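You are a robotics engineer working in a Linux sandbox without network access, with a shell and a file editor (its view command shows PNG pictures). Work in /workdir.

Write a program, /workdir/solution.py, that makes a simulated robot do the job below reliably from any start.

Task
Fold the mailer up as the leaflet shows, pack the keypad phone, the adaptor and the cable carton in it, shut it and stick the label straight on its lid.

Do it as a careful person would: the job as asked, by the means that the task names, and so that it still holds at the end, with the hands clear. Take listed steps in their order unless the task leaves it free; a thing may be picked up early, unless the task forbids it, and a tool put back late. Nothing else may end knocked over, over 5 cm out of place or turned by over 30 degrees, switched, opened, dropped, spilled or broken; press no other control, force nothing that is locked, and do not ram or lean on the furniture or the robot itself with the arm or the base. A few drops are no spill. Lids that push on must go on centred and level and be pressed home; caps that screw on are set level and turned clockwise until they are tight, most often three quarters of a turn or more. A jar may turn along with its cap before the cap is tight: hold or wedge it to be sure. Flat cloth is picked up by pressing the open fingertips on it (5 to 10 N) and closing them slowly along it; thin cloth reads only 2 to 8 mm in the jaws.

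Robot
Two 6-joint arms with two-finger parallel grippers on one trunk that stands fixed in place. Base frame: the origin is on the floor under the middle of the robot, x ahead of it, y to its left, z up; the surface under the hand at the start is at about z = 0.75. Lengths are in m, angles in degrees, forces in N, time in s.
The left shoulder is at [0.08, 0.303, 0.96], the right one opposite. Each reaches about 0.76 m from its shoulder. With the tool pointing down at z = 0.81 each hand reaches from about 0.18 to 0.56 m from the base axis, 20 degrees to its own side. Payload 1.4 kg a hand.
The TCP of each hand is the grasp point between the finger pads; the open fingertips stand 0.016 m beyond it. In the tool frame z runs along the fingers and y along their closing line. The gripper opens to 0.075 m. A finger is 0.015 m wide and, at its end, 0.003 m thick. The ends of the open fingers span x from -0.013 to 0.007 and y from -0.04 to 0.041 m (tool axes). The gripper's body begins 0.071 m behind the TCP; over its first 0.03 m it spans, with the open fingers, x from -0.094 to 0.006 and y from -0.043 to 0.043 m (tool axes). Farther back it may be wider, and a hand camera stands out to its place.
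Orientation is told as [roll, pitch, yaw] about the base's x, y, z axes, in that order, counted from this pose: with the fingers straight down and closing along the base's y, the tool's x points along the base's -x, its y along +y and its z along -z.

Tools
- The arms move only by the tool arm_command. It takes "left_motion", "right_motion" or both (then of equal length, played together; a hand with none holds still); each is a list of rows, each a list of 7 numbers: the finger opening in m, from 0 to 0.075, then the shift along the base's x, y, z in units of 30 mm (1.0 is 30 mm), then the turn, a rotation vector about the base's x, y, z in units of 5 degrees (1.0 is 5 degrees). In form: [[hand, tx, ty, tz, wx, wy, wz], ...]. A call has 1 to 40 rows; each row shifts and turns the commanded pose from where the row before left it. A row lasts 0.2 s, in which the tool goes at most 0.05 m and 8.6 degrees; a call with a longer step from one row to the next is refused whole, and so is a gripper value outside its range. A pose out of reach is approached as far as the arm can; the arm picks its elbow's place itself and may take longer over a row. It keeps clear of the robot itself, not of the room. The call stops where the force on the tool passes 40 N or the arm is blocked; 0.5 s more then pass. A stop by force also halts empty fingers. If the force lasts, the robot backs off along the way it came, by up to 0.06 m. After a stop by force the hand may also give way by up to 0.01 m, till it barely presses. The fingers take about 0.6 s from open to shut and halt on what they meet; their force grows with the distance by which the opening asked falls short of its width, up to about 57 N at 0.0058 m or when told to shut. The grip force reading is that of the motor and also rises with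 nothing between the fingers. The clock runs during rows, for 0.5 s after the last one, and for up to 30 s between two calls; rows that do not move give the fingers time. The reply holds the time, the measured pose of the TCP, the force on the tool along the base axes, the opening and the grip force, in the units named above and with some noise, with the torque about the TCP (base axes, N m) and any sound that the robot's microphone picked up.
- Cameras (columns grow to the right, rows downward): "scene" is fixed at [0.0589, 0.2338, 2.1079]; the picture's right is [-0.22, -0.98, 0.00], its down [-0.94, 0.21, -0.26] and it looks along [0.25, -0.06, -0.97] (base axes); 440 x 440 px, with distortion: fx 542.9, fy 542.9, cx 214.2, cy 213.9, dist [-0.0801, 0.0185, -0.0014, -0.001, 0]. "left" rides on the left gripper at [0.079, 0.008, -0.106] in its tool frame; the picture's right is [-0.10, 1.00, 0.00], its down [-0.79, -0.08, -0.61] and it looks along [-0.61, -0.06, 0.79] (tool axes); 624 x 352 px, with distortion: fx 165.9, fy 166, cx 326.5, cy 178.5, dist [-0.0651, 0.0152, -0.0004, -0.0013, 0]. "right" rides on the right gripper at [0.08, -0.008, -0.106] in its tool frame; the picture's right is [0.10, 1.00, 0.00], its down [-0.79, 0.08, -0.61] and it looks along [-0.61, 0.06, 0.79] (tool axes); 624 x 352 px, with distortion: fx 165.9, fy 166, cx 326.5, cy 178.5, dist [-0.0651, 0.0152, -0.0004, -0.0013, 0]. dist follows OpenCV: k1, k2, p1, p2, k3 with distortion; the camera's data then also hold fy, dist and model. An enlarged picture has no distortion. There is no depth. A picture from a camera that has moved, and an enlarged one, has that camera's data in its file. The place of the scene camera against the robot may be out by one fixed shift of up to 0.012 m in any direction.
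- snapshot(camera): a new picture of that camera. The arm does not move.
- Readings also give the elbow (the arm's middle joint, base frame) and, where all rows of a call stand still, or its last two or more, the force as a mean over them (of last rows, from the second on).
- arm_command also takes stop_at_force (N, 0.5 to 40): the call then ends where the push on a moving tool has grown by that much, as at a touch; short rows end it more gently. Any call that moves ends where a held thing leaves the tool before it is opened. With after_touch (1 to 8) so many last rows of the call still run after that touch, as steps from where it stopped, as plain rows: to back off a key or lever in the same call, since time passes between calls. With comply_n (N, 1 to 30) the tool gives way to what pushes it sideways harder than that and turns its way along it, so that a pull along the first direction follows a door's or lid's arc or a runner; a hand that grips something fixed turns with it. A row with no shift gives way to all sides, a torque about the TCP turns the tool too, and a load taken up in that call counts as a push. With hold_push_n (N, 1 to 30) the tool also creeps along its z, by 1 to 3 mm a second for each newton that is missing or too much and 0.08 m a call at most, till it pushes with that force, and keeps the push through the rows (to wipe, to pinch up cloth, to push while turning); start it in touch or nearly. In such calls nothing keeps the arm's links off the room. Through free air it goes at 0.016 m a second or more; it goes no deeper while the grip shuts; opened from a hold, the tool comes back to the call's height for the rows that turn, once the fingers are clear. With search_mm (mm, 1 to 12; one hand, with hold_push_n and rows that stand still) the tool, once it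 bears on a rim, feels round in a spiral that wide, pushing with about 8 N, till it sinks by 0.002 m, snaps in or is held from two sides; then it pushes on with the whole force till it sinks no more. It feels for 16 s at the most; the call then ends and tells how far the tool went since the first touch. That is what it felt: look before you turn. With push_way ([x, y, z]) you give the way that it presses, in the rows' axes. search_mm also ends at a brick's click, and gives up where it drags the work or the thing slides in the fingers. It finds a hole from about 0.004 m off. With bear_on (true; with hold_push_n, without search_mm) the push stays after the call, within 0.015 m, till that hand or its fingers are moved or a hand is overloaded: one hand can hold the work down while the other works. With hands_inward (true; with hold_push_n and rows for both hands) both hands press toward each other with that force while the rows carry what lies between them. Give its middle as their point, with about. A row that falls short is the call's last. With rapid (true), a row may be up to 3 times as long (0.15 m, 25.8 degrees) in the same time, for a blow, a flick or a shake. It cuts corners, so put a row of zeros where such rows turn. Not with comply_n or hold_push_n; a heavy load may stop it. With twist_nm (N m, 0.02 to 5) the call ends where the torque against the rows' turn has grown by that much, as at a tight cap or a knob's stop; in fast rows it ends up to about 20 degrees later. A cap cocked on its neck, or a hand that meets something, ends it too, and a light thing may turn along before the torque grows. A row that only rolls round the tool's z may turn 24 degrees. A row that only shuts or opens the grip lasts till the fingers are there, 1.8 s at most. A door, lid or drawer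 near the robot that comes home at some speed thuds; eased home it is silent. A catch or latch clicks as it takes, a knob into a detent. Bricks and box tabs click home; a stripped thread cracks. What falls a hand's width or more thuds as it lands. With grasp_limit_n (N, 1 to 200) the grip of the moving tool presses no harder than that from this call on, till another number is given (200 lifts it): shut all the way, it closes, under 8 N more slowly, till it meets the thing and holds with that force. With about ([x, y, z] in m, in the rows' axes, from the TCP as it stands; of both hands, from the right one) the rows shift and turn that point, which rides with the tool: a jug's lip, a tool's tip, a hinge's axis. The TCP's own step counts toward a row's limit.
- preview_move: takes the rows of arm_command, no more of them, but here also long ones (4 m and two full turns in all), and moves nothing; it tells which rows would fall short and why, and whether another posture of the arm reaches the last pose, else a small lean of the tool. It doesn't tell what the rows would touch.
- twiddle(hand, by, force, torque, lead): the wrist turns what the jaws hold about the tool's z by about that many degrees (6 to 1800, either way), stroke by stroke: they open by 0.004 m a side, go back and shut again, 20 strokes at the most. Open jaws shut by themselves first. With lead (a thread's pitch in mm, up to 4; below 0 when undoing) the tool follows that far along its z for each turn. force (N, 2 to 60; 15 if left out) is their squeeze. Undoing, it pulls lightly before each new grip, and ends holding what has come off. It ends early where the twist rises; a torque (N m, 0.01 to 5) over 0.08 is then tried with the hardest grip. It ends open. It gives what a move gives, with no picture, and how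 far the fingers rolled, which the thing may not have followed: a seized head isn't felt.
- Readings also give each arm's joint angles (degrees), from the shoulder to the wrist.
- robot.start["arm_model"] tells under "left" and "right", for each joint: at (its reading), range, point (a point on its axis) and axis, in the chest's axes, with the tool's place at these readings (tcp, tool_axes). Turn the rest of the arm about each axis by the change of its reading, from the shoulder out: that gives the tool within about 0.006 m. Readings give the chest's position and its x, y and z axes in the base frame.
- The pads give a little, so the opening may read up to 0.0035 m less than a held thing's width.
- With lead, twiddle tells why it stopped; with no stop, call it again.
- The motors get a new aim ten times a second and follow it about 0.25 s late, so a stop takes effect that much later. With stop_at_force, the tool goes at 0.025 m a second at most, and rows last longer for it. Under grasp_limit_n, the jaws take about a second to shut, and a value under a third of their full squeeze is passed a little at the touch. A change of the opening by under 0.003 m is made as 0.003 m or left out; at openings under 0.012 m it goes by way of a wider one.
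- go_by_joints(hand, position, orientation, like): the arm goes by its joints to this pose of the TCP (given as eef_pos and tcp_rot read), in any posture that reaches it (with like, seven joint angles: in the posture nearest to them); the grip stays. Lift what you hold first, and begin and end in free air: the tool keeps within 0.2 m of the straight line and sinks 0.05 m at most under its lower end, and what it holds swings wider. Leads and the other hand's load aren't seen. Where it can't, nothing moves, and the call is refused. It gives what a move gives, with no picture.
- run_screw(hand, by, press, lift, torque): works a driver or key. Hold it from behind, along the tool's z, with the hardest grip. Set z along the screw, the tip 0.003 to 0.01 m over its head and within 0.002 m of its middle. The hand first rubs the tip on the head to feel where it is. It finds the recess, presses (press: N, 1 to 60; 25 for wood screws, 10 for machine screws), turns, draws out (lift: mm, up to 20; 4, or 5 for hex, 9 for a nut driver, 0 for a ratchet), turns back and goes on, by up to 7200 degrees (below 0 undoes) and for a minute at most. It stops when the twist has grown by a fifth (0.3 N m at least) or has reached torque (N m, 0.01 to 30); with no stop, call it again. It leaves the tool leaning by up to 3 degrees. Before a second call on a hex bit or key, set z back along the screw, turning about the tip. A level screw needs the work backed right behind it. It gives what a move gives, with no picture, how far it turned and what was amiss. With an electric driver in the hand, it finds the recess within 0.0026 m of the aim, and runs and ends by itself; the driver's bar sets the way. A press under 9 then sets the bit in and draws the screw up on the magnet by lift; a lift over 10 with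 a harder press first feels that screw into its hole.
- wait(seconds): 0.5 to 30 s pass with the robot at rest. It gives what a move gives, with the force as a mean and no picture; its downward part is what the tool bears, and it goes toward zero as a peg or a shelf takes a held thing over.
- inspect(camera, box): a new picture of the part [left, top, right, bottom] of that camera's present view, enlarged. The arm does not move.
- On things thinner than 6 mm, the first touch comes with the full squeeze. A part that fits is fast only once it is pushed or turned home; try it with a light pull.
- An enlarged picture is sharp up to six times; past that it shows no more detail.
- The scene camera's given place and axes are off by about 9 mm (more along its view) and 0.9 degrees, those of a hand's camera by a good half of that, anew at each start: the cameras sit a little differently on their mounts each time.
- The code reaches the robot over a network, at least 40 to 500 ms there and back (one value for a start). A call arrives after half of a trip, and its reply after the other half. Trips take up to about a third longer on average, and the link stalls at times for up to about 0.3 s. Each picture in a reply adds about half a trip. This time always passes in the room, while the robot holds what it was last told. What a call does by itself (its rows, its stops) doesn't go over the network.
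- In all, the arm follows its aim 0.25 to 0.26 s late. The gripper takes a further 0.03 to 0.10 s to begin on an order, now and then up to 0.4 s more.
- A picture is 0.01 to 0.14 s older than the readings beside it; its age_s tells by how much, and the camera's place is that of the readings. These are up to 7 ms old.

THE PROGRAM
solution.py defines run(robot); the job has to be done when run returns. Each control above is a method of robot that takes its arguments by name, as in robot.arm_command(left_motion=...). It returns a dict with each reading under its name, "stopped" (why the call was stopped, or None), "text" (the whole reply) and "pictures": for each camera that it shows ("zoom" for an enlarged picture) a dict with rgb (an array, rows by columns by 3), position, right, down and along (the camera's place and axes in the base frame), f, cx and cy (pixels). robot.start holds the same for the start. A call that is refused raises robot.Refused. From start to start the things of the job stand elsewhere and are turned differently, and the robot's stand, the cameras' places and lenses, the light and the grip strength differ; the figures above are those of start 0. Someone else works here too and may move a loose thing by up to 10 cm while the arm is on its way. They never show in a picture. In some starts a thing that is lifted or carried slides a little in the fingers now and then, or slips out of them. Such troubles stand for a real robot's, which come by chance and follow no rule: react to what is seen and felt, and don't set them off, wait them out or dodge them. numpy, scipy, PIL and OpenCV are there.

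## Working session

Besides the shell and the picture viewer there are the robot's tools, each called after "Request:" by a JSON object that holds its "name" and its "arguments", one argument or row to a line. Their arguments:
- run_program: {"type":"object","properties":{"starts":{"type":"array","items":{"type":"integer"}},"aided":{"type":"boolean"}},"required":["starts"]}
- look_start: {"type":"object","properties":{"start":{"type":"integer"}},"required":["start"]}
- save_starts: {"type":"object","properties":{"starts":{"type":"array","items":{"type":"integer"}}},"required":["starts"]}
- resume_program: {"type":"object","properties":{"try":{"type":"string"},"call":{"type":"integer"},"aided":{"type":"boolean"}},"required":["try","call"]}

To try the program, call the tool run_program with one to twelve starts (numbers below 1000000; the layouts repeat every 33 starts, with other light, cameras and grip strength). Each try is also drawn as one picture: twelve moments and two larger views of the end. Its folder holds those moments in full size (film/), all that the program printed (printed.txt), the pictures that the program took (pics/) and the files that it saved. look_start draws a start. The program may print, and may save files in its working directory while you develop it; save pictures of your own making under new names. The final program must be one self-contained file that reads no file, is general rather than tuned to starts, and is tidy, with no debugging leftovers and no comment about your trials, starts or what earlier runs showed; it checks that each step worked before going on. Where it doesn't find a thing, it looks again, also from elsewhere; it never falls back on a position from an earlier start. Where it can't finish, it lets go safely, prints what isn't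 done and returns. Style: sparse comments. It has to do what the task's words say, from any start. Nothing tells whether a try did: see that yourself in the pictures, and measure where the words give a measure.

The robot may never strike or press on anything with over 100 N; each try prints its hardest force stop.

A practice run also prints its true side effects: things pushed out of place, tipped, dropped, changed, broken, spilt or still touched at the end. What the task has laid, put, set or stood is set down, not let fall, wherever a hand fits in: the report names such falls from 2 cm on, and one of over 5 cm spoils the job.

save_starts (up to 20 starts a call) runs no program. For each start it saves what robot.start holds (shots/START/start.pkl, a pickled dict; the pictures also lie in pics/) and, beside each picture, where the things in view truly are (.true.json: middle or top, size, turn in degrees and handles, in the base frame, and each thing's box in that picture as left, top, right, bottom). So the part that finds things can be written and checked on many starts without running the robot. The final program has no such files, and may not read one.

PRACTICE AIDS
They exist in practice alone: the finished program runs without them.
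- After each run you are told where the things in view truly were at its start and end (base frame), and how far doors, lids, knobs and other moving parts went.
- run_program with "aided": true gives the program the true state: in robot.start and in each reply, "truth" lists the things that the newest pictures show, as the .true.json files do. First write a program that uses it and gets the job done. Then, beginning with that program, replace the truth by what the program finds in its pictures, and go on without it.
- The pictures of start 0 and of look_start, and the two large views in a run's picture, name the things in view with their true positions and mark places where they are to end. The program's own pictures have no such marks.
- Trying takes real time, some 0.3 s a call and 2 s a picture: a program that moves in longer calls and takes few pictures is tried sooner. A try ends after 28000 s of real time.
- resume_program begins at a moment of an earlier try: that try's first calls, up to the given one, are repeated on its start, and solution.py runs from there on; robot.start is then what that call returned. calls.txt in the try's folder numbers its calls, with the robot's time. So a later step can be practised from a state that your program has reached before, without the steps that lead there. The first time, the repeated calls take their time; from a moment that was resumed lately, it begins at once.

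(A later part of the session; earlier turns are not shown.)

Request:
{"name": "run_program", "arguments": {
  "starts": [1000,1001,1002,1003,1004,1005,1006,1007,1008,1009,1010,1011],
  "aided": false
}}

```text
start 1000: the program ran to its end; ended at 1159 s after 672 calls; force stops 1, the hardest at 40 N; side effects: none; picture: runs/099_start1000/film.png
truly, at the start (base frame, m): mailer middle [0.433, -0.086, 0.751], turned -119.0 degrees; keypad phone middle [0.331, 0.172, 0.758], turned -11.0 degrees; mailer inside top [0.437, -0.088, 0.753], turned -119.0 degrees; adaptor middle [0.514, 0.205, 0.761], turned 3.0 degrees; cable carton middle [0.417, 0.198, 0.759], turned -5.0 degrees; label middle [0.393, -0.408, 0.825], turned -98.0 degrees; mailer left front ear middle [0.416, 0.056, 0.751], turned to -0.0 degrees (shut 90.0, open 0.0); mailer right front ear middle [0.303, -0.147, 0.751], turned to -0.0 degrees (shut 90.0, open 0.0); mailer right outer wall middle [0.371, -0.198, 0.751], turned to -0.0 degrees (shut 90.0, open 0.0); mailer right wall top middle [0.354, -0.228, 0.751], turned to 0.0 degrees (shut 90.0, open 0.0); mailer right inner wall middle [0.337, -0.258, 0.751], turned to 0.0 degrees (shut 90.0, open 0.0); mailer front wall middle [0.359, -0.045, 0.751], turned to 0.0 degrees (shut 90.0, open 0.0); mailer left outer wall middle [0.495, 0.025, 0.751], turned to -0.0 degrees (shut 90.0, open 0.0); mailer left wall top middle [0.512, 0.055, 0.751], turned to 0.0 degrees (shut 90.0, open 0.0); mailer right back ear middle [0.45, -0.229, 0.751], turned to 0.0 degrees (shut 90.0, open 0.0); mailer left inner wall middle [0.529, 0.085, 0.751], turned to 0.0 degrees (shut 90.0, open 0.0)
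truly, at the end (base frame, m): mailer middle [0.406, 0.066, 0.751], turned -82.0 degrees; cable carton middle [0.407, 0.097, 0.779], turned -84.0 degrees; label middle [0.403, 0.061, 0.814], turned -84.0 degrees; label feeder middle [0.444, -0.415, 0.787], turned -98.0 degrees; blue lead middle [0.403, 0.463, 0.752]; green lead middle [0.403, 0.351, 0.752]; yellow plug middle [0.514, 0.549, 0.755], turned -90.0 degrees; blue plug middle [0.51, 0.487, 0.754], turned -90.0 degrees; blue plug middle [0.511, 0.439, 0.755], turned -90.0 degrees; green plug middle [0.512, 0.375, 0.756], turned -90.0 degrees; green plug middle [0.512, 0.327, 0.756], turned -90.0 degrees
truly, parts that move: mailer left front ear turns from 90 (shut) to 0 (open) degrees: -0 at the start, -0 to 172 on the way, 89.5 at the end; mailer right front ear turns from 90 (shut) to 0 (open) degrees: -0 at the start, -0 to 172 on the way, 89.5 at the end; mailer right outer wall turns from 90 (shut) to 0 (open) degrees: -0 at the start, -0.6 to 90.4 on the way, 89.6 at the end; mailer right wall top turns from 90 (shut) to 0 (open) degrees: 0 at the start, -0.9 to 97.4 on the way, 83.5 at the end; mailer right inner wall turns from 90 (shut) to 0 (open) degrees: 0 at the start, 0 to 108.8 on the way, 95.9 at the end; mailer front wall turns from 90 (shut) to 0 (open) degrees: 0 at the start, 0 to 98 on the way, 89.4 at the end; mailer left outer wall turns from 90 (shut) to 0 (open) degrees: -0 at the start, -0 to 90.5 on the way, 89.6 at the end; mailer left wall top turns from 90 (shut) to 0 (open) degrees: 0 at the start, -0.1 to 96.2 on the way, 82.5 at the end
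The mailer is folded, packed, shut and labelled.

start 1001: the program ran to its end; ended at 1067 s after 632 calls; force stops 1, the hardest at 40 N; side effects: none; picture: runs/099_start1001/film.png
truly, at the start (base frame, m): mailer middle [0.465, 0.104, 0.751], turned -177.0 degrees; keypad phone middle [0.408, 0.281, 0.758], turned -75.0 degrees; mailer inside top [0.465, 0.1, 0.753], turned -177.0 degrees; adaptor middle [0.623, 0.292, 0.761], turned 116.0 degrees; cable carton middle [0.514, 0.367, 0.759], turned 28.0 degrees; label middle [0.39, -0.315, 0.825], turned -90.0 degrees; mailer right back ear middle [0.353, 0.015, 0.751], turned to 0.0 degrees (shut 90.0, open 0.0); mailer right front ear middle [0.345, 0.183, 0.751], turned to -0.0 degrees (shut 90.0, open 0.0); mailer right lid wing middle [0.365, -0.07, 0.751], turned to 0.0 degrees (shut 90.0, open 0.0); mailer right inner wall middle [0.269, 0.095, 0.751], turned to 0.0 degrees (shut 90.0, open 0.0); mailer right wall top middle [0.303, 0.097, 0.751], turned to 0.0 degrees (shut 90.0, open 0.0); mailer right outer wall middle [0.338, 0.098, 0.751], turned to -0.0 degrees (shut 90.0, open 0.0); mailer front wall middle [0.461, 0.189, 0.751], turned to 0.0 degrees (shut 90.0, open 0.0); green lead middle [0.353, 0.451, 0.752]; mailer back wall middle [0.469, 0.018, 0.751], turned to -0.0 degrees (shut 90.0, open 0.0); mailer lid middle [0.473, -0.065, 0.751], turned to -0.0 degrees (shut 90.0, open 0.0)
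truly, at the end (base frame, m): mailer middle [0.398, 0.062, 0.751], turned -81.0 degrees; cable carton middle [0.398, 0.092, 0.779], turned 96.0 degrees; label middle [0.397, 0.054, 0.814], turned -83.0 degrees; blue lead middle [0.353, 0.563, 0.752]; green lead middle [0.353, 0.451, 0.752]; blue plug middle [0.461, 0.539, 0.755], turned -90.0 degrees; blue plug middle [0.46, 0.587, 0.754], turned -90.0 degrees; label feeder middle [0.441, -0.315, 0.787], turned -90.0 degrees; green plug middle [0.462, 0.475, 0.756], turned -90.0 degrees; yellow plug middle [0.464, 0.649, 0.755], turned -90.0 degrees; green plug middle [0.462, 0.427, 0.756], turned -90.0 degrees
truly, parts that move: mailer right back ear turns from 90 (shut) to 0 (open) degrees: 0 at the start, -12.3 to 162.3 on the way, 89.5 at the end; mailer right front ear turns from 90 (shut) to 0 (open) degrees: -0 at the start, -0 to 172 on the way, 89.5 at the end; mailer right lid wing turns from 90 (shut) to 0 (open) degrees: 0 at the start, 0 to 172 on the way, 92.3 at the end; mailer right inner wall turns from 90 (shut) to 0 (open) degrees: 0 at the start, 0 to 109.5 on the way, 97.2 at the end; mailer right wall top turns from 90 (shut) to 0 (open) degrees: 0 at the start, -0.9 to 97.5 on the way, 82.1 at the end; mailer right outer wall turns from 90 (shut) to 0 (open) degrees: -0 at the start, -0 to 90.4 on the way, 89.6 at the end; mailer front wall turns from 90 (shut) to 0 (open) degrees: 0 at the start, -0.4 to 99.9 on the way, 89.3 at the end; mailer back wall turns from 90 (shut) to 0 (open) degrees: -0 at the start, -0 to 143.2 on the way, 91.1 at the end
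The mailer is folded, packed, shut and labelled.

start 1002: the program ran to its end; ended at 1134 s after 702 calls; force stops 0; side effects: none; picture: runs/099_start1002/film.png
truly, at the start (base frame, m): mailer middle [0.413, -0.057, 0.751], turned -66.0 degrees; keypad phone middle [0.39, 0.271, 0.758], turned 77.0 degrees; mailer inside top [0.417, -0.055, 0.753], turned -66.0 degrees; adaptor middle [0.556, 0.208, 0.761], turned 147.0 degrees; cable carton middle [0.632, 0.23, 0.759], turned -3.0 degrees; label middle [0.416, -0.358, 0.825], turned -98.0 degrees; blue lead middle [0.403, 0.513, 0.752]; green lead middle [0.403, 0.401, 0.752]; label feeder middle [0.467, -0.365, 0.787], turned -98.0 degrees; blue plug middle [0.511, 0.489, 0.755], turned -90.0 degrees; green plug middle [0.512, 0.425, 0.756], turned -90.0 degrees; blue plug middle [0.51, 0.537, 0.754], turned -90.0 degrees; green plug middle [0.512, 0.377, 0.756], turned -90.0 degrees; yellow plug middle [0.514, 0.599, 0.755], turned -90.0 degrees; mailer right front ear middle [0.383, -0.197, 0.751], turned to -0.0 degrees (shut 90.0, open 0.0); mailer right inner wall middle [0.492, -0.237, 0.751], turned to 0.0 degrees (shut 90.0, open 0.0)
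truly, at the end (base frame, m): mailer middle [0.402, 0.066, 0.751], turned -82.0 degrees; cable carton middle [0.403, 0.094, 0.779], turned 96.0 degrees; label middle [0.398, 0.062, 0.814], turned -84.0 degrees; blue lead middle [0.403, 0.513, 0.752]; green lead middle [0.403, 0.401, 0.752]; label feeder middle [0.467, -0.365, 0.787], turned -98.0 degrees; blue plug middle [0.51, 0.537, 0.754], turned -90.0 degrees; blue plug middle [0.511, 0.489, 0.755], turned -90.0 degrees; green plug middle [0.512, 0.425, 0.756], turned -90.0 degrees; green plug middle [0.512, 0.377, 0.756], turned -90.0 degrees; mailer left wall top middle [0.389, 0.157, 0.815], turned to 82.4 degrees (shut 90.0, open 0.0)
truly, parts that move: mailer right front ear turns from 90 (shut) to 0 (open) degrees: -0 at the start, -0 to 172 on the way, 89.5 at the end; mailer right inner wall turns from 90 (shut) to 0 (open) degrees: 0 at the start, 0 to 109.6 on the way, 96.3 at the end; mailer left outer wall turns from 90 (shut) to 0 (open) degrees: -0 at the start, -0 to 90.4 on the way, 89.6 at the end; mailer left back ear turns from 90 (shut) to 0 (open) degrees: 0 at the start, -14.5 to 164.2 on the way, 89.5 at the end; mailer left wall top turns from 90 (shut) to 0 (open) degrees: 0 at the start, 0 to 95.4 on the way, 82.4 at the end; mailer back wall turns from 90 (shut) to 0 (open) degrees: -0 at the start, -0 to 144.2 on the way, 91 at the end; mailer left inner wall turns from 90 (shut) to 0 (open) degrees: 0 at the start, 0 to 111 on the way, 96.9 at the end; mailer left front ear turns from 90 (shut) to 0 (open) degrees: -0 at the start, -0 to 172 on the way, 89.5 at the end
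The mailer is folded, packed, shut and labelled.

start 1003: the program ran to its end; ended at 1161 s after 715 calls; force stops 0; side effects: none; picture: runs/099_start1003/film.png
truly, at the start (base frame, m): mailer middle [0.361, 0.028, 0.751], turned -86.0 degrees; keypad phone middle [0.355, 0.357, 0.758], turned 131.0 degrees; mailer inside top [0.365, 0.028, 0.753], turned -86.0 degrees; adaptor middle [0.561, 0.262, 0.761], turned 79.0 degrees; cable carton middle [0.627, 0.171, 0.759], turned -80.0 degrees; label middle [0.492, -0.286, 0.825], turned -69.0 degrees; mailer right front ear middle [0.284, -0.093, 0.751], turned to -0.0 degrees (shut 90.0, open 0.0); mailer right outer wall middle [0.369, -0.099, 0.751], turned to -0.0 degrees (shut 90.0, open 0.0); mailer right wall top middle [0.371, -0.134, 0.751], turned to 0.0 degrees (shut 90.0, open 0.0); mailer right inner wall middle [0.373, -0.168, 0.751], turned to 0.0 degrees (shut 90.0, open 0.0); mailer front wall middle [0.276, 0.023, 0.751], turned to 0.0 degrees (shut 90.0, open 0.0); mailer left front ear middle [0.269, 0.139, 0.751], turned to -0.0 degrees (shut 90.0, open 0.0); mailer right back ear middle [0.452, -0.083, 0.751], turned to 0.0 degrees (shut 90.0, open 0.0); mailer left outer wall middle [0.352, 0.155, 0.751], turned to -0.0 degrees (shut 90.0, open 0.0); mailer left wall top middle [0.35, 0.19, 0.751], turned to 0.0 degrees (shut 90.0, open 0.0); mailer left inner wall middle [0.348, 0.224, 0.751], turned to 0.0 degrees (shut 90.0, open 0.0)
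truly, at the end (base frame, m): mailer middle [0.386, 0.058, 0.751], turned -83.0 degrees; adaptor middle [0.391, 0.029, 0.781], turned 94.0 degrees; cable carton middle [0.385, 0.088, 0.779], turned -85.0 degrees; label middle [0.382, 0.056, 0.814], turned -83.0 degrees; blue lead middle [0.353, 0.563, 0.752]; green lead middle [0.353, 0.451, 0.752]; blue plug middle [0.461, 0.539, 0.755], turned -90.0 degrees; blue plug middle [0.46, 0.587, 0.754], turned -90.0 degrees; green plug middle [0.462, 0.475, 0.756], turned -90.0 degrees; yellow plug middle [0.464, 0.649, 0.755], turned -90.0 degrees; green plug middle [0.462, 0.427, 0.756], turned -90.0 degrees; label feeder middle [0.54, -0.268, 0.787], turned -69.0 degrees
truly, parts that move: mailer right front ear turns from 90 (shut) to 0 (open) degrees: -0 at the start, -0 to 172 on the way, 89.5 at the end; mailer right outer wall turns from 90 (shut) to 0 (open) degrees: -0 at the start, -0.1 to 90.4 on the way, 89.6 at the end; mailer right wall top turns from 90 (shut) to 0 (open) degrees: 0 at the start, -0.5 to 97.8 on the way, 83 at the end; mailer right inner wall turns from 90 (shut) to 0 (open) degrees: 0 at the start, 0 to 107.5 on the way, 96.3 at the end; mailer front wall turns from 90 (shut) to 0 (open) degrees: 0 at the start, 0 to 100.1 on the way, 89.4 at the end; mailer left front ear turns from 90 (shut) to 0 (open) degrees: -0 at the start, -0.1 to 172 on the way, 89.5 at the end; mailer right back ear turns from 90 (shut) to 0 (open) degrees: 0 at the start, -6.6 to 163.2 on the way, 89.5 at the end; mailer left outer wall turns from 90 (shut) to 0 (open) degrees: -0 at the start, -0 to 90.4 on the way, 89.6 at the end
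The mailer is folded, packed, shut and labelled.

start 1004: the program ran to its end; ended at 1100 s after 640 calls; force stops 0; side effects: none; picture: runs/099_start1004/film.png
truly, at the start (base frame, m): mailer middle [0.368, 0.135, 0.751], turned -85.0 degrees; keypad phone middle [0.323, 0.42, 0.758], turned 140.0 degrees; mailer inside top [0.372, 0.136, 0.753], turned -85.0 degrees; adaptor middle [0.55, 0.33, 0.761], turned -119.0 degrees; cable carton middle [0.453, 0.349, 0.759], turned -92.0 degrees; label middle [0.484, -0.156, 0.825], turned -83.0 degrees; mailer right front ear middle [0.295, 0.012, 0.751], turned to -0.0 degrees (shut 90.0, open 0.0); mailer left inner wall middle [0.351, 0.331, 0.751], turned to 0.0 degrees (shut 90.0, open 0.0); mailer left wall top middle [0.354, 0.297, 0.751], turned to 0.0 degrees (shut 90.0, open 0.0); mailer right outer wall middle [0.379, 0.008, 0.751], turned to -0.0 degrees (shut 90.0, open 0.0); mailer right wall top middle [0.382, -0.027, 0.751], turned to 0.0 degrees (shut 90.0, open 0.0); mailer left front ear middle [0.274, 0.244, 0.751], turned to -0.0 degrees (shut 90.0, open 0.0); mailer right inner wall middle [0.385, -0.061, 0.751], turned to 0.0 degrees (shut 90.0, open 0.0); mailer left outer wall middle [0.357, 0.262, 0.751], turned to -0.0 degrees (shut 90.0, open 0.0); mailer front wall middle [0.283, 0.128, 0.751], turned to 0.0 degrees (shut 90.0, open 0.0); mailer right back ear middle [0.462, 0.027, 0.751], turned to 0.0 degrees (shut 90.0, open 0.0)
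truly, at the end (base frame, m): mailer middle [0.384, 0.069, 0.751], turned -86.0 degrees; adaptor middle [0.394, 0.039, 0.781], turned -88.0 degrees; cable carton middle [0.39, 0.1, 0.779], turned -86.0 degrees; label middle [0.384, 0.068, 0.814], turned -85.0 degrees; green lead middle [0.353, 0.551, 0.752]; green plug middle [0.462, 0.575, 0.756], turned -90.0 degrees; green plug middle [0.462, 0.527, 0.756], turned -90.0 degrees; blue plug middle [0.461, 0.639, 0.755], turned -90.0 degrees; blue plug middle [0.46, 0.687, 0.754], turned -90.0 degrees; mailer left wall top middle [0.377, 0.161, 0.815], turned to 82.7 degrees (shut 90.0, open 0.0)
truly, parts that move: mailer right front ear turns from 90 (shut) to 0 (open) degrees: -0 at the start, -0 to 172 on the way, 89.5 at the end; mailer left inner wall turns from 90 (shut) to 0 (open) degrees: 0 at the start, 0 to 111.1 on the way, 96.6 at the end; mailer left wall top turns from 90 (shut) to 0 (open) degrees: 0 at the start, -0.1 to 97.5 on the way, 82.7 at the end; mailer right outer wall turns from 90 (shut) to 0 (open) degrees: -0 at the start, -0.2 to 90.4 on the way, 89.6 at the end; mailer right wall top turns from 90 (shut) to 0 (open) degrees: 0 at the start, -0.9 to 98.4 on the way, 82.8 at the end; mailer left front ear turns from 90 (shut) to 0 (open) degrees: -0 at the start, -0 to 172 on the way, 89.5 at the end; mailer right inner wall turns from 90 (shut) to 0 (open) degrees: 0 at the start, 0 to 110.4 on the way, 96.5 at the end; mailer left outer wall turns from 90 (shut) to 0 (open) degrees: -0 at the start, -0 to 90.4 on the way, 89.6 at the end
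The mailer is folded, packed, shut and labelled.

start 1005: the program ran to its end; ended at 964 s after 581 calls; force stops 0; side effects: none; picture: runs/099_start1005/film.png
truly, at the start (base frame, m): mailer middle [0.405, 0.136, 0.751], turned -115.0 degrees; keypad phone middle [0.384, 0.422, 0.758], turned -8.0 degrees; mailer inside top [0.409, 0.134, 0.753], turned -115.0 degrees; adaptor middle [0.667, 0.326, 0.761], turned 76.0 degrees; cable carton middle [0.484, 0.441, 0.759], turned -55.0 degrees; label middle [0.543, -0.134, 0.825], turned -85.0 degrees; mailer right front ear middle [0.28, 0.067, 0.751], turned to -0.0 degrees (shut 90.0, open 0.0); mailer right wall top middle [0.336, -0.011, 0.751], turned to 0.0 degrees (shut 90.0, open 0.0); mailer right inner wall middle [0.321, -0.042, 0.751], turned to 0.0 degrees (shut 90.0, open 0.0); mailer right outer wall middle [0.351, 0.021, 0.751], turned to -0.0 degrees (shut 90.0, open 0.0); mailer right back ear middle [0.432, -0.005, 0.751], turned to 0.0 degrees (shut 90.0, open 0.0); mailer front wall middle [0.328, 0.173, 0.751], turned to 0.0 degrees (shut 90.0, open 0.0); mailer back wall middle [0.483, 0.099, 0.751], turned to -0.0 degrees (shut 90.0, open 0.0); green lead middle [0.403, 0.551, 0.752]; mailer right lid wing middle [0.513, -0.034, 0.751], turned to 0.0 degrees (shut 90.0, open 0.0); blue lead middle [0.403, 0.663, 0.752]
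truly, at the end (base frame, m): mailer middle [0.379, 0.064, 0.751], turned -84.0 degrees; cable carton middle [0.379, 0.091, 0.779], turned -84.0 degrees; label middle [0.377, 0.058, 0.814], turned -85.0 degrees; green lead middle [0.403, 0.551, 0.752]; blue lead middle [0.403, 0.663, 0.752]; green plug middle [0.512, 0.575, 0.756], turned -90.0 degrees; green plug middle [0.512, 0.527, 0.756], turned -90.0 degrees; blue plug middle [0.511, 0.639, 0.755], turned -90.0 degrees; blue plug middle [0.51, 0.687, 0.754], turned -90.0 degrees; yellow plug middle [0.514, 0.749, 0.755], turned -90.0 degrees
truly, parts that move: mailer right front ear turns from 90 (shut) to 0 (open) degrees: -0 at the start, -0 to 171.1 on the way, 89.5 at the end; mailer right wall top turns from 90 (shut) to 0 (open) degrees: 0 at the start, -0.8 to 98.3 on the way, 83.8 at the end; mailer right inner wall turns from 90 (shut) to 0 (open) degrees: 0 at the start, 0 to 109.8 on the way, 95.5 at the end; mailer right outer wall turns from 90 (shut) to 0 (open) degrees: -0 at the start, -0.1 to 90.4 on the way, 89.6 at the end; mailer right back ear turns from 90 (shut) to 0 (open) degrees: 0 at the start, -14.6 to 163.4 on the way, 89.5 at the end; mailer front wall turns from 90 (shut) to 0 (open) degrees: 0 at the start, 0 to 100.4 on the way, 89.4 at the end; mailer back wall turns from 90 (shut) to 0 (open) degrees: -0 at the start, -0 to 144.2 on the way, 91.1 at the end; mailer right lid wing turns from 90 (shut) to 0 (open) degrees: 0 at the start, 0 to 172 on the way, 90.4 at the end
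The mailer is folded, packed, shut and labelled.

start 1006: the program ran to its end; ended at 981 s after 618 calls; force stops 0; side effects: none; picture: runs/099_start1006/film.png
truly, at the start (base frame, m): mailer middle [0.442, 0.01, 0.751], turned -86.0 degrees; keypad phone middle [0.434, 0.315, 0.758], turned -68.0 degrees; mailer inside top [0.446, 0.01, 0.753], turned -86.0 degrees; adaptor middle [0.695, 0.184, 0.761], turned -19.0 degrees; cable carton middle [0.554, 0.24, 0.759], turned -63.0 degrees; label middle [0.554, -0.224, 0.825], turned -102.0 degrees; mailer right front ear middle [0.365, -0.112, 0.751], turned to -0.0 degrees (shut 90.0, open 0.0); mailer front wall middle [0.357, 0.004, 0.751], turned to 0.0 degrees (shut 90.0, open 0.0); mailer right outer wall middle [0.45, -0.118, 0.751], turned to -0.0 degrees (shut 90.0, open 0.0); mailer left inner wall middle [0.43, 0.206, 0.751], turned to 0.0 degrees (shut 90.0, open 0.0); mailer left front ear middle [0.351, 0.12, 0.751], turned to -0.0 degrees (shut 90.0, open 0.0); mailer right wall top middle [0.452, -0.153, 0.751], turned to 0.0 degrees (shut 90.0, open 0.0); mailer left wall top middle [0.432, 0.172, 0.751], turned to 0.0 degrees (shut 90.0, open 0.0); mailer right inner wall middle [0.454, -0.187, 0.751], turned to 0.0 degrees (shut 90.0, open 0.0); mailer left outer wall middle [0.434, 0.137, 0.751], turned to -0.0 degrees (shut 90.0, open 0.0); mailer right back ear middle [0.533, -0.101, 0.751], turned to 0.0 degrees (shut 90.0, open 0.0)
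truly, at the end (base frame, m): mailer middle [0.396, 0.069, 0.751], turned -79.0 degrees; cable carton middle [0.397, 0.099, 0.779], turned -82.0 degrees; label middle [0.393, 0.066, 0.814], turned -80.0 degrees; blue lead middle [0.403, 0.563, 0.752]; green lead middle [0.403, 0.451, 0.752]; blue plug middle [0.511, 0.539, 0.755], turned -90.0 degrees; blue plug middle [0.51, 0.587, 0.754], turned -90.0 degrees; green plug middle [0.512, 0.475, 0.756], turned -90.0 degrees; yellow plug middle [0.514, 0.649, 0.755], turned -90.0 degrees; green plug middle [0.512, 0.427, 0.756], turned -90.0 degrees
truly, parts that move: mailer right front ear turns from 90 (shut) to 0 (open) degrees: -0 at the start, -0.1 to 172 on the way, 89.5 at the end; mailer front wall turns from 90 (shut) to 0 (open) degrees: 0 at the start, 0 to 102.6 on the way, 89.3 at the end; mailer right outer wall turns from 90 (shut) to 0 (open) degrees: -0 at the start, -0 to 90.4 on the way, 89.6 at the end; mailer left inner wall turns from 90 (shut) to 0 (open) degrees: 0 at the start, 0 to 104.7 on the way, 96.3 at the end; mailer left front ear turns from 90 (shut) to 0 (open) degrees: -0 at the start, -0 to 172 on the way, 89.5 at the end; mailer right wall top turns from 90 (shut) to 0 (open) degrees: 0 at the start, -0.8 to 97.4 on the way, 81.8 at the end; mailer left wall top turns from 90 (shut) to 0 (open) degrees: 0 at the start, 0 to 97.1 on the way, 83 at the end; mailer right inner wall turns from 90 (shut) to 0 (open) degrees: 0 at the start, 0 to 111.6 on the way, 97.5 at the end
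The mailer is folded, packed, shut and labelled.

start 1007: the program ran to its end; ended at 1170 s after 707 calls; force stops 1, the hardest at 40 N; side effects: none; picture: runs/099_start1007/film.png
truly, at the start (base frame, m): mailer middle [0.538, 0.035, 0.751], turned 90.0 degrees; keypad phone middle [0.413, 0.391, 0.758], turned 21.0 degrees; mailer inside top [0.534, 0.035, 0.753], turned 90.0 degrees; adaptor middle [0.431, 0.252, 0.761], turned 166.0 degrees; cable carton middle [0.592, 0.378, 0.759], turned -127.0 degrees; label middle [0.621, -0.251, 0.825], turned -93.0 degrees; mailer tuck flap middle [0.289, 0.037, 0.751], turned to -0.0 degrees (shut 90.0, open 0.0); mailer left lid wing middle [0.368, -0.071, 0.751], turned to 0.0 degrees (shut 90.0, open 0.0); mailer lid middle [0.369, 0.037, 0.751], turned to -0.0 degrees (shut 90.0, open 0.0); mailer left back ear middle [0.453, -0.08, 0.751], turned to 0.0 degrees (shut 90.0, open 0.0); mailer back wall middle [0.453, 0.036, 0.751], turned to -0.0 degrees (shut 90.0, open 0.0); mailer right lid wing middle [0.37, 0.144, 0.751], turned to 0.0 degrees (shut 90.0, open 0.0); green lead middle [0.453, 0.501, 0.752]; blue lead middle [0.453, 0.613, 0.752]; mailer right back ear middle [0.455, 0.152, 0.751], turned to 0.0 degrees (shut 90.0, open 0.0); mailer left outer wall middle [0.537, -0.092, 0.751], turned to -0.0 degrees (shut 90.0, open 0.0)
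truly, at the end (base frame, m): mailer inside top [0.394, 0.096, 0.753], turned -82.0 degrees; cable carton middle [0.394, 0.122, 0.779], turned -85.0 degrees; label middle [0.389, 0.096, 0.814], turned -82.0 degrees; green lead middle [0.453, 0.501, 0.752]; blue lead middle [0.453, 0.613, 0.752]; green plug middle [0.562, 0.525, 0.756], turned -90.0 degrees; blue plug middle [0.561, 0.589, 0.755], turned -90.0 degrees; green plug middle [0.562, 0.477, 0.756], turned -90.0 degrees; blue plug middle [0.56, 0.637, 0.754], turned -90.0 degrees; mailer left wall top middle [0.378, 0.187, 0.815], turned to 81.7 degrees (shut 90.0, open 0.0); yellow plug middle [0.564, 0.699, 0.755], turned -90.0 degrees; mailer left front ear middle [0.347, 0.183, 0.782], turned to 89.5 degrees (shut 90.0, open 0.0); mailer left outer wall middle [0.377, 0.19, 0.783], turned to 89.6 degrees (shut 90.0, open 0.0); mailer left inner wall middle [0.378, 0.183, 0.785], turned to 97.6 degrees (shut 90.0, open 0.0); mailer left lid wing middle [0.38, 0.178, 0.789], turned to 93.5 degrees (shut 90.0, open 0.0)
truly, parts that move: mailer tuck flap turns from 90 (shut) to 0 (open) degrees: -0 at the start, -0.5 to 125.7 on the way, 88.1 at the end; mailer left lid wing turns from 90 (shut) to 0 (open) degrees: 0 at the start, 0 to 172 on the way, 93.5 at the end; mailer lid turns from 90 (shut) to 0 (open) degrees: -0 at the start, -9.8 to 91.5 on the way, 91.5 at the end; mailer left back ear turns from 90 (shut) to 0 (open) degrees: 0 at the start, -13.3 to 167.9 on the way, 89.5 at the end; mailer back wall turns from 90 (shut) to 0 (open) degrees: -0 at the start, -0 to 143.8 on the way, 91 at the end; mailer right lid wing turns from 90 (shut) to 0 (open) degrees: 0 at the start, -0.1 to 172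 on the way, 89.3 at the end; mailer right back ear turns from 90 (shut) to 0 (open) degrees: 0 at the start, -13.3 to 161.8 on the way, 89.5 at the end; mailer left outer wall turns from 90 (shut) to 0 (open) degrees: -0 at the start, -0.5 to 90.4 on the way, 89.6 at the end
The mailer is folded, packed, shut and labelled.

start 1008: the program ran to its end; ended at 317 s after 161 calls; force stops 1, the hardest at 40 N; side effects: none; picture: runs/099_start1008/film.png
truly, at the start (base frame, m): mailer middle [0.447, -0.067, 0.751], turned -118.0 degrees; keypad phone middle [0.41, 0.228, 0.758], turned 28.0 degrees; mailer inside top [0.451, -0.068, 0.753], turned -118.0 degrees; adaptor middle [0.658, 0.092, 0.761], turned -123.0 degrees; cable carton middle [0.624, 0.189, 0.759], turned 80.0 degrees; label middle [0.453, -0.413, 0.825], turned -80.0 degrees; mailer right front ear middle [0.318, -0.129, 0.751], turned to -0.0 degrees (shut 90.0, open 0.0); blue lead middle [0.403, 0.463, 0.752]; mailer right outer wall middle [0.386, -0.179, 0.751], turned to -0.0 degrees (shut 90.0, open 0.0); mailer right wall top middle [0.37, -0.209, 0.751], turned to 0.0 degrees (shut 90.0, open 0.0); green lead middle [0.403, 0.351, 0.752]; mailer right inner wall middle [0.354, -0.239, 0.751], turned to 0.0 degrees (shut 90.0, open 0.0); mailer front wall middle [0.372, -0.026, 0.751], turned to 0.0 degrees (shut 90.0, open 0.0); mailer right back ear middle [0.466, -0.209, 0.751], turned to 0.0 degrees (shut 90.0, open 0.0); blue plug middle [0.511, 0.439, 0.755], turned -90.0 degrees; blue plug middle [0.51, 0.487, 0.754], turned -90.0 degrees
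truly, at the end (base frame, m): mailer middle [0.41, -0.005, 0.752], turned -82.0 degrees; keypad phone middle [0.538, 0.258, 0.758], turned 61.0 degrees; mailer inside top [0.414, -0.004, 0.753], turned -82.0 degrees; adaptor middle [0.339, 0.27, 0.761], turned -75.0 degrees; cable carton middle [0.573, 0.347, 0.759], turned 92.0 degrees; label middle [0.453, -0.413, 0.825], turned -80.0 degrees; blue lead middle [0.403, 0.463, 0.752]; label feeder middle [0.503, -0.405, 0.787], turned -80.0 degrees; green lead middle [0.403, 0.351, 0.752]; yellow plug middle [0.514, 0.549, 0.755], turned -90.0 degrees; blue plug middle [0.51, 0.487, 0.754], turned -90.0 degrees; blue plug middle [0.511, 0.439, 0.755], turned -90.0 degrees; mailer right inner wall middle [0.437, -0.199, 0.752], turned to 0.1 degrees (shut 90.0, open 0.0); green plug middle [0.512, 0.375, 0.756], turned -90.0 degrees; mailer right wall top middle [0.432, -0.165, 0.752], turned to -0.1 degrees (shut 90.0, open 0.0); mailer right front ear middle [0.343, -0.131, 0.752], turned to 0.0 degrees (shut 90.0, open 0.0)
truly, parts that move: mailer right front ear turns from 90 (shut) to 0 (open) degrees: -0 at the start, -0 to -0 on the way, 0 at the end; mailer right outer wall turns from 90 (shut) to 0 (open) degrees: -0 at the start, -0 to -0 on the way, 0 at the end; mailer right wall top turns from 90 (shut) to 0 (open) degrees: 0 at the start, -0.2 to 0 on the way, -0.1 at the end; mailer right inner wall turns from 90 (shut) to 0 (open) degrees: 0 at the start, 0 to 0.2 on the way, 0.1 at the end; mailer front wall turns from 90 (shut) to 0 (open) degrees: 0 at the start, 0 to 0 on the way, 0 at the end; mailer right back ear turns from 90 (shut) to 0 (open) degrees: 0 at the start, 0 to 0.1 on the way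, 0.1 at the end; mailer left front ear turns from 90 (shut) to 0 (open) degrees: -0 at the start, -0 to -0 on the way, 0 at the end; mailer left outer wall turns from 90 (shut) to 0 (open) degrees: -0 at the start, -0 to -0 on the way, 0 at the end
Stopped: the cable carton is not to be seen. Not done: place blank, fold ends, fold left ears, fold right ears, fold left side, fold right side, pack all, fold flaps, shut, stick label

start 1009: the program ran to its end; ended at 1438 s after 719 calls; force stops 1, the hardest at 40 N; side effects: none; picture: runs/099_start1009/film.png
truly, at the start (base frame, m): mailer middle [0.472, -0.176, 0.751], turned -10.0 degrees; keypad phone middle [0.287, 0.127, 0.758], turned -12.0 degrees; mailer inside top [0.473, -0.172, 0.753], turned -10.0 degrees; adaptor middle [0.593, 0.194, 0.761], turned 18.0 degrees; cable carton middle [0.402, 0.261, 0.759], turned 30.0 degrees; label middle [0.479, -0.389, 0.825], turned -95.0 degrees; mailer left front ear middle [0.343, -0.238, 0.751], turned to -0.0 degrees (shut 90.0, open 0.0); mailer left lid wing middle [0.396, 0.01, 0.751], turned to 0.0 degrees (shut 90.0, open 0.0); mailer left outer wall middle [0.346, -0.153, 0.751], turned to -0.0 degrees (shut 90.0, open 0.0); mailer left wall top middle [0.312, -0.147, 0.751], turned to 0.0 degrees (shut 90.0, open 0.0); mailer left inner wall middle [0.278, -0.141, 0.751], turned to 0.0 degrees (shut 90.0, open 0.0); mailer front wall middle [0.457, -0.26, 0.751], turned to 0.0 degrees (shut 90.0, open 0.0); mailer left back ear middle [0.373, -0.073, 0.751], turned to 0.0 degrees (shut 90.0, open 0.0); mailer tuck flap middle [0.517, 0.07, 0.751], turned to -0.0 degrees (shut 90.0, open 0.0); mailer lid middle [0.502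, -0.009, 0.751], turned to -0.0 degrees (shut 90.0, open 0.0); green lead middle [0.353, 0.351, 0.752]
truly, at the end (base frame, m): mailer middle [0.404, 0.076, 0.751], turned -81.0 degrees; adaptor middle [0.413, 0.045, 0.781], turned 99.0 degrees; cable carton middle [0.406, 0.105, 0.779], turned 99.0 degrees; label middle [0.4, 0.073, 0.814], turned -80.0 degrees; green lead middle [0.353, 0.351, 0.752]; label feeder middle [0.53, -0.393, 0.787], turned -95.0 degrees; green plug middle [0.462, 0.375, 0.756], turned -90.0 degrees; green plug middle [0.462, 0.327, 0.756], turned -90.0 degrees; mailer left wall top middle [0.389, 0.167, 0.815], turned to 80.7 degrees (shut 90.0, open 0.0)
truly, parts that move: mailer left front ear turns from 90 (shut) to 0 (open) degrees: -0 at the start, -0 to 172 on the way, 89.5 at the end; mailer left lid wing turns from 90 (shut) to 0 (open) degrees: 0 at the start, -0.1 to 172 on the way, 89.9 at the end; mailer left outer wall turns from 90 (shut) to 0 (open) degrees: -0 at the start, -0 to 90.6 on the way, 89.6 at the end; mailer left wall top turns from 90 (shut) to 0 (open) degrees: 0 at the start, -0.1 to 90.2 on the way, 80.7 at the end; mailer left inner wall turns from 90 (shut) to 0 (open) degrees: 0 at the start, 0 to 111.5 on the way, 98.6 at the end; mailer front wall turns from 90 (shut) to 0 (open) degrees: 0 at the start, 0 to 98 on the way, 89.3 at the end; mailer left back ear turns from 90 (shut) to 0 (open) degrees: 0 at the start, -6.3 to 169.4 on the way, 89.5 at the end; mailer tuck flap turns from 90 (shut) to 0 (open) degrees: -0 at the start, -0 to 120.4 on the way, 88.1 at the end
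The mailer is folded, packed, shut and labelled.

start 1010: the program ran to its end; ended at 1060 s after 605 calls; force stops 0; side effects: none; picture: runs/099_start1010/film.png
truly, at the start (base frame, m): mailer middle [0.461, 0.042, 0.751], turned -98.0 degrees; keypad phone middle [0.453, 0.373, 0.758], turned -63.0 degrees; mailer inside top [0.465, 0.041, 0.753], turned -98.0 degrees; adaptor middle [0.601, 0.234, 0.761], turned -79.0 degrees; cable carton middle [0.655, 0.341, 0.759], turned -84.0 degrees; label middle [0.602, -0.214, 0.825], turned -70.0 degrees; mailer right front ear middle [0.362, -0.062, 0.751], turned to -0.0 degrees (shut 90.0, open 0.0); mailer front wall middle [0.377, 0.053, 0.751], turned to 0.0 degrees (shut 90.0, open 0.0); mailer right outer wall middle [0.444, -0.085, 0.751], turned to -0.0 degrees (shut 90.0, open 0.0); mailer right wall top middle [0.439, -0.119, 0.751], turned to 0.0 degrees (shut 90.0, open 0.0); mailer right inner wall middle [0.435, -0.153, 0.751], turned to 0.0 degrees (shut 90.0, open 0.0); green lead middle [0.453, 0.501, 0.752]; mailer left front ear middle [0.393, 0.168, 0.751], turned to -0.0 degrees (shut 90.0, open 0.0); blue lead middle [0.453, 0.613, 0.752]; mailer right back ear middle [0.529, -0.085, 0.751], turned to 0.0 degrees (shut 90.0, open 0.0); mailer back wall middle [0.546, 0.03, 0.751], turned to -0.0 degrees (shut 90.0, open 0.0)
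truly, at the end (base frame, m): mailer middle [0.384, 0.055, 0.751], turned -82.0 degrees; cable carton middle [0.391, 0.084, 0.779], turned -84.0 degrees; label middle [0.385, 0.056, 0.814], turned -83.0 degrees; green lead middle [0.453, 0.501, 0.752]; blue lead middle [0.453, 0.613, 0.752]; green plug middle [0.562, 0.525, 0.756], turned -90.0 degrees; blue plug middle [0.561, 0.589, 0.755], turned -90.0 degrees; green plug middle [0.562, 0.477, 0.756], turned -90.0 degrees; blue plug middle [0.56, 0.637, 0.754], turned -90.0 degrees; yellow plug middle [0.564, 0.699, 0.755], turned -90.0 degrees
truly, parts that move: mailer right front ear turns from 90 (shut) to 0 (open) degrees: -0 at the start, -0 to 172 on the way, 89.5 at the end; mailer front wall turns from 90 (shut) to 0 (open) degrees: 0 at the start, 0 to 98.9 on the way, 89.4 at the end; mailer right outer wall turns from 90 (shut) to 0 (open) degrees: -0 at the start, -0.1 to 90.4 on the way, 89.6 at the end; mailer right wall top turns from 90 (shut) to 0 (open) degrees: 0 at the start, -0.9 to 97.7 on the way, 86.1 at the end; mailer right inner wall turns from 90 (shut) to 0 (open) degrees: 0 at the start, 0 to 109.3 on the way, 93.2 at the end; mailer left front ear turns from 90 (shut) to 0 (open) degrees: -0 at the start, -0 to 172 on the way, 89.5 at the end; mailer right back ear turns from 90 (shut) to 0 (open) degrees: 0 at the start, -13.7 to 163.9 on the way, 89.5 at the end; mailer back wall turns from 90 (shut) to 0 (open) degrees: -0 at the start, -0 to 143.8 on the way, 91 at the end
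The mailer is folded, packed, shut and labelled.

start 1011: the program ran to its end; ended at 1548 s after 810 calls; force stops 0; side effects: none; picture: runs/099_start1011/film.png
truly, at the start (base frame, m): mailer middle [0.406, -0.085, 0.751], turned -85.0 degrees; keypad phone middle [0.426, 0.214, 0.758], turned -145.0 degrees; mailer inside top [0.41, -0.084, 0.753], turned -85.0 degrees; adaptor middle [0.548, 0.128, 0.761], turned 93.0 degrees; cable carton middle [0.543, 0.213, 0.759], turned 162.0 degrees; label middle [0.473, -0.35, 0.825], turned -91.0 degrees; mailer front wall middle [0.321, -0.092, 0.751], turned to 0.0 degrees (shut 90.0, open 0.0); mailer right front ear middle [0.332, -0.208, 0.751], turned to -0.0 degrees (shut 90.0, open 0.0); mailer left front ear middle [0.312, 0.024, 0.751], turned to -0.0 degrees (shut 90.0, open 0.0); mailer right outer wall middle [0.417, -0.212, 0.751], turned to -0.0 degrees (shut 90.0, open 0.0); blue lead middle [0.353, 0.463, 0.752]; mailer right wall top middle [0.42, -0.246, 0.751], turned to 0.0 degrees (shut 90.0, open 0.0); mailer left outer wall middle [0.395, 0.042, 0.751], turned to -0.0 degrees (shut 90.0, open 0.0); mailer back wall middle [0.491, -0.077, 0.751], turned to -0.0 degrees (shut 90.0, open 0.0); mailer right inner wall middle [0.423, -0.281, 0.751], turned to 0.0 degrees (shut 90.0, open 0.0); mailer right back ear middle [0.5, -0.193, 0.751], turned to 0.0 degrees (shut 90.0, open 0.0)
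truly, at the end (base frame, m): mailer middle [0.402, 0.034, 0.751], turned -80.0 degrees; keypad phone middle [0.266, 0.257, 0.758], turned -15.0 degrees; mailer inside top [0.406, 0.035, 0.753], turned -80.0 degrees; adaptor middle [0.475, 0.267, 0.761], turned 90.0 degrees; cable carton middle [0.535, 0.222, 0.759], turned 45.0 degrees; label middle [0.473, -0.35, 0.825], turned -91.0 degrees; blue lead middle [0.353, 0.463, 0.752]; yellow plug middle [0.464, 0.549, 0.755], turned -90.0 degrees; green lead middle [0.353, 0.351, 0.752]; blue plug middle [0.46, 0.487, 0.754], turned -90.0 degrees; blue plug middle [0.461, 0.439, 0.755], turned -90.0 degrees; label feeder middle [0.524, -0.351, 0.787], turned -91.0 degrees; green plug middle [0.462, 0.375, 0.756], turned -90.0 degrees; green plug middle [0.462, 0.327, 0.756], turned -90.0 degrees; mailer left inner wall middle [0.375, 0.192, 0.803], turned to 61.0 degrees (shut 90.0, open 0.0); mailer right inner wall middle [0.435, -0.16, 0.754], turned to 1.2 degrees (shut 90.0, open 0.0)
truly, parts that move: mailer front wall turns from 90 (shut) to 0 (open) degrees: 0 at the start, 0 to 100.2 on the way, 49.7 at the end; mailer right front ear turns from 90 (shut) to 0 (open) degrees: -0 at the start, -0 to 161 on the way, 83 at the end; mailer left front ear turns from 90 (shut) to 0 (open) degrees: -0 at the start, -0 to 172 on the way, 87.9 at the end; mailer right outer wall turns from 90 (shut) to 0 (open) degrees: -0 at the start, -1 to 8.3 on the way, 0.6 at the end; mailer right wall top turns from 90 (shut) to 0 (open) degrees: 0 at the start, -0.8 to 2.1 on the way, 1.2 at the end; mailer left outer wall turns from 90 (shut) to 0 (open) degrees: -0 at the start, -0.1 to 90.4 on the way, 14.3 at the end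; mailer back wall turns from 90 (shut) to 0 (open) degrees: -0 at the start, -0 to 140 on the way, 74.4 at the end; mailer right inner wall turns from 90 (shut) to 0 (open) degrees: 0 at the start, 0 to 1.7 on the way, 1.2 at the end
Stopped: the left side could not be rolled in. Not done: fold left side, fold right side, pack all, fold flaps, shut, stick label
```

```bash
cd /workdir && ls runs/099_start1008 runs/099_start1008/pics | head -80 && tail -30 runs/099_start1008/calls.txt | cut -c1-200
```

```text
runs/099_start1008:
calls.txt
film
film.png
pics
printed.txt
solution.py

runs/099_start1008/pics:
000_left.json
000_left.png
000_right.json
000_right.png
000_scene.json
000_scene.png
002_zoom.json
002_zoom.png
003_zoom.json
003_zoom.png
006_left.json
006_left.png
008_left.json
008_left.png
013_right.json
013_right.png
016_right.json
016_right.png
020_zoom.json
020_zoom.png
021_zoom.json
021_zoom.png
022_zoom.json
022_zoom.png
023_zoom.json
023_zoom.png
024_zoom.json
024_zoom.png
025_scene.json
025_scene.png
026_zoom.json
026_zoom.png
037_left.json
037_left.png
058_zoom.json
058_zoom.png
064_left.json
064_left.png
087_zoom.json
087_zoom.png
095_left.json
095_left.png
116_zoom.json
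116_zoom.png
125_zoom.json
125_zoom.png
136_zoom.json
136_zoom.png
146_zoom.json
146_zoom.png
147_zoom.json
147_zoom.png
148_zoom.json
148_zoom.png
159_left.json
159_left.png
179_zoom.json
179_zoom.png
180_zoom.json
180_zoom.png
181_zoom.json
181_zoom.png
183_left.json
183_left.png
186_left.json
186_left.png
188_zoom.json
188_zoom.png
189_zoom.json
189_zoom.png
190_zoom.json
132 273.2 s snapshot
133 274.9 s arm_command
134 276.0 s arm_command
135 277.2 s arm_command
136 278.7 s arm_command
137 280.8 s arm_command
138 282.5 s arm_command
139 286.5 s arm_command
140 287.6 s arm_command
141 288.6 s arm_command
142 289.7 s arm_command
143 290.8 s arm_command
144 292.4 s arm_command
145 293.9 s arm_command
146 295.3 s arm_command
147 297.2 s arm_command
148 298.3 s arm_command
149 302.3 s arm_command
150 302.7 s inspect
151 303.3 s inspect
152 303.9 s inspect
153 306.3 s arm_command
154 306.7 s snapshot
155 308.9 s arm_command
156 311.8 s arm_command
157 312.1 s snapshot
158 315.0 s arm_command
159 315.5 s inspect
160 316.1 s inspect
161 316.8 s inspect
```

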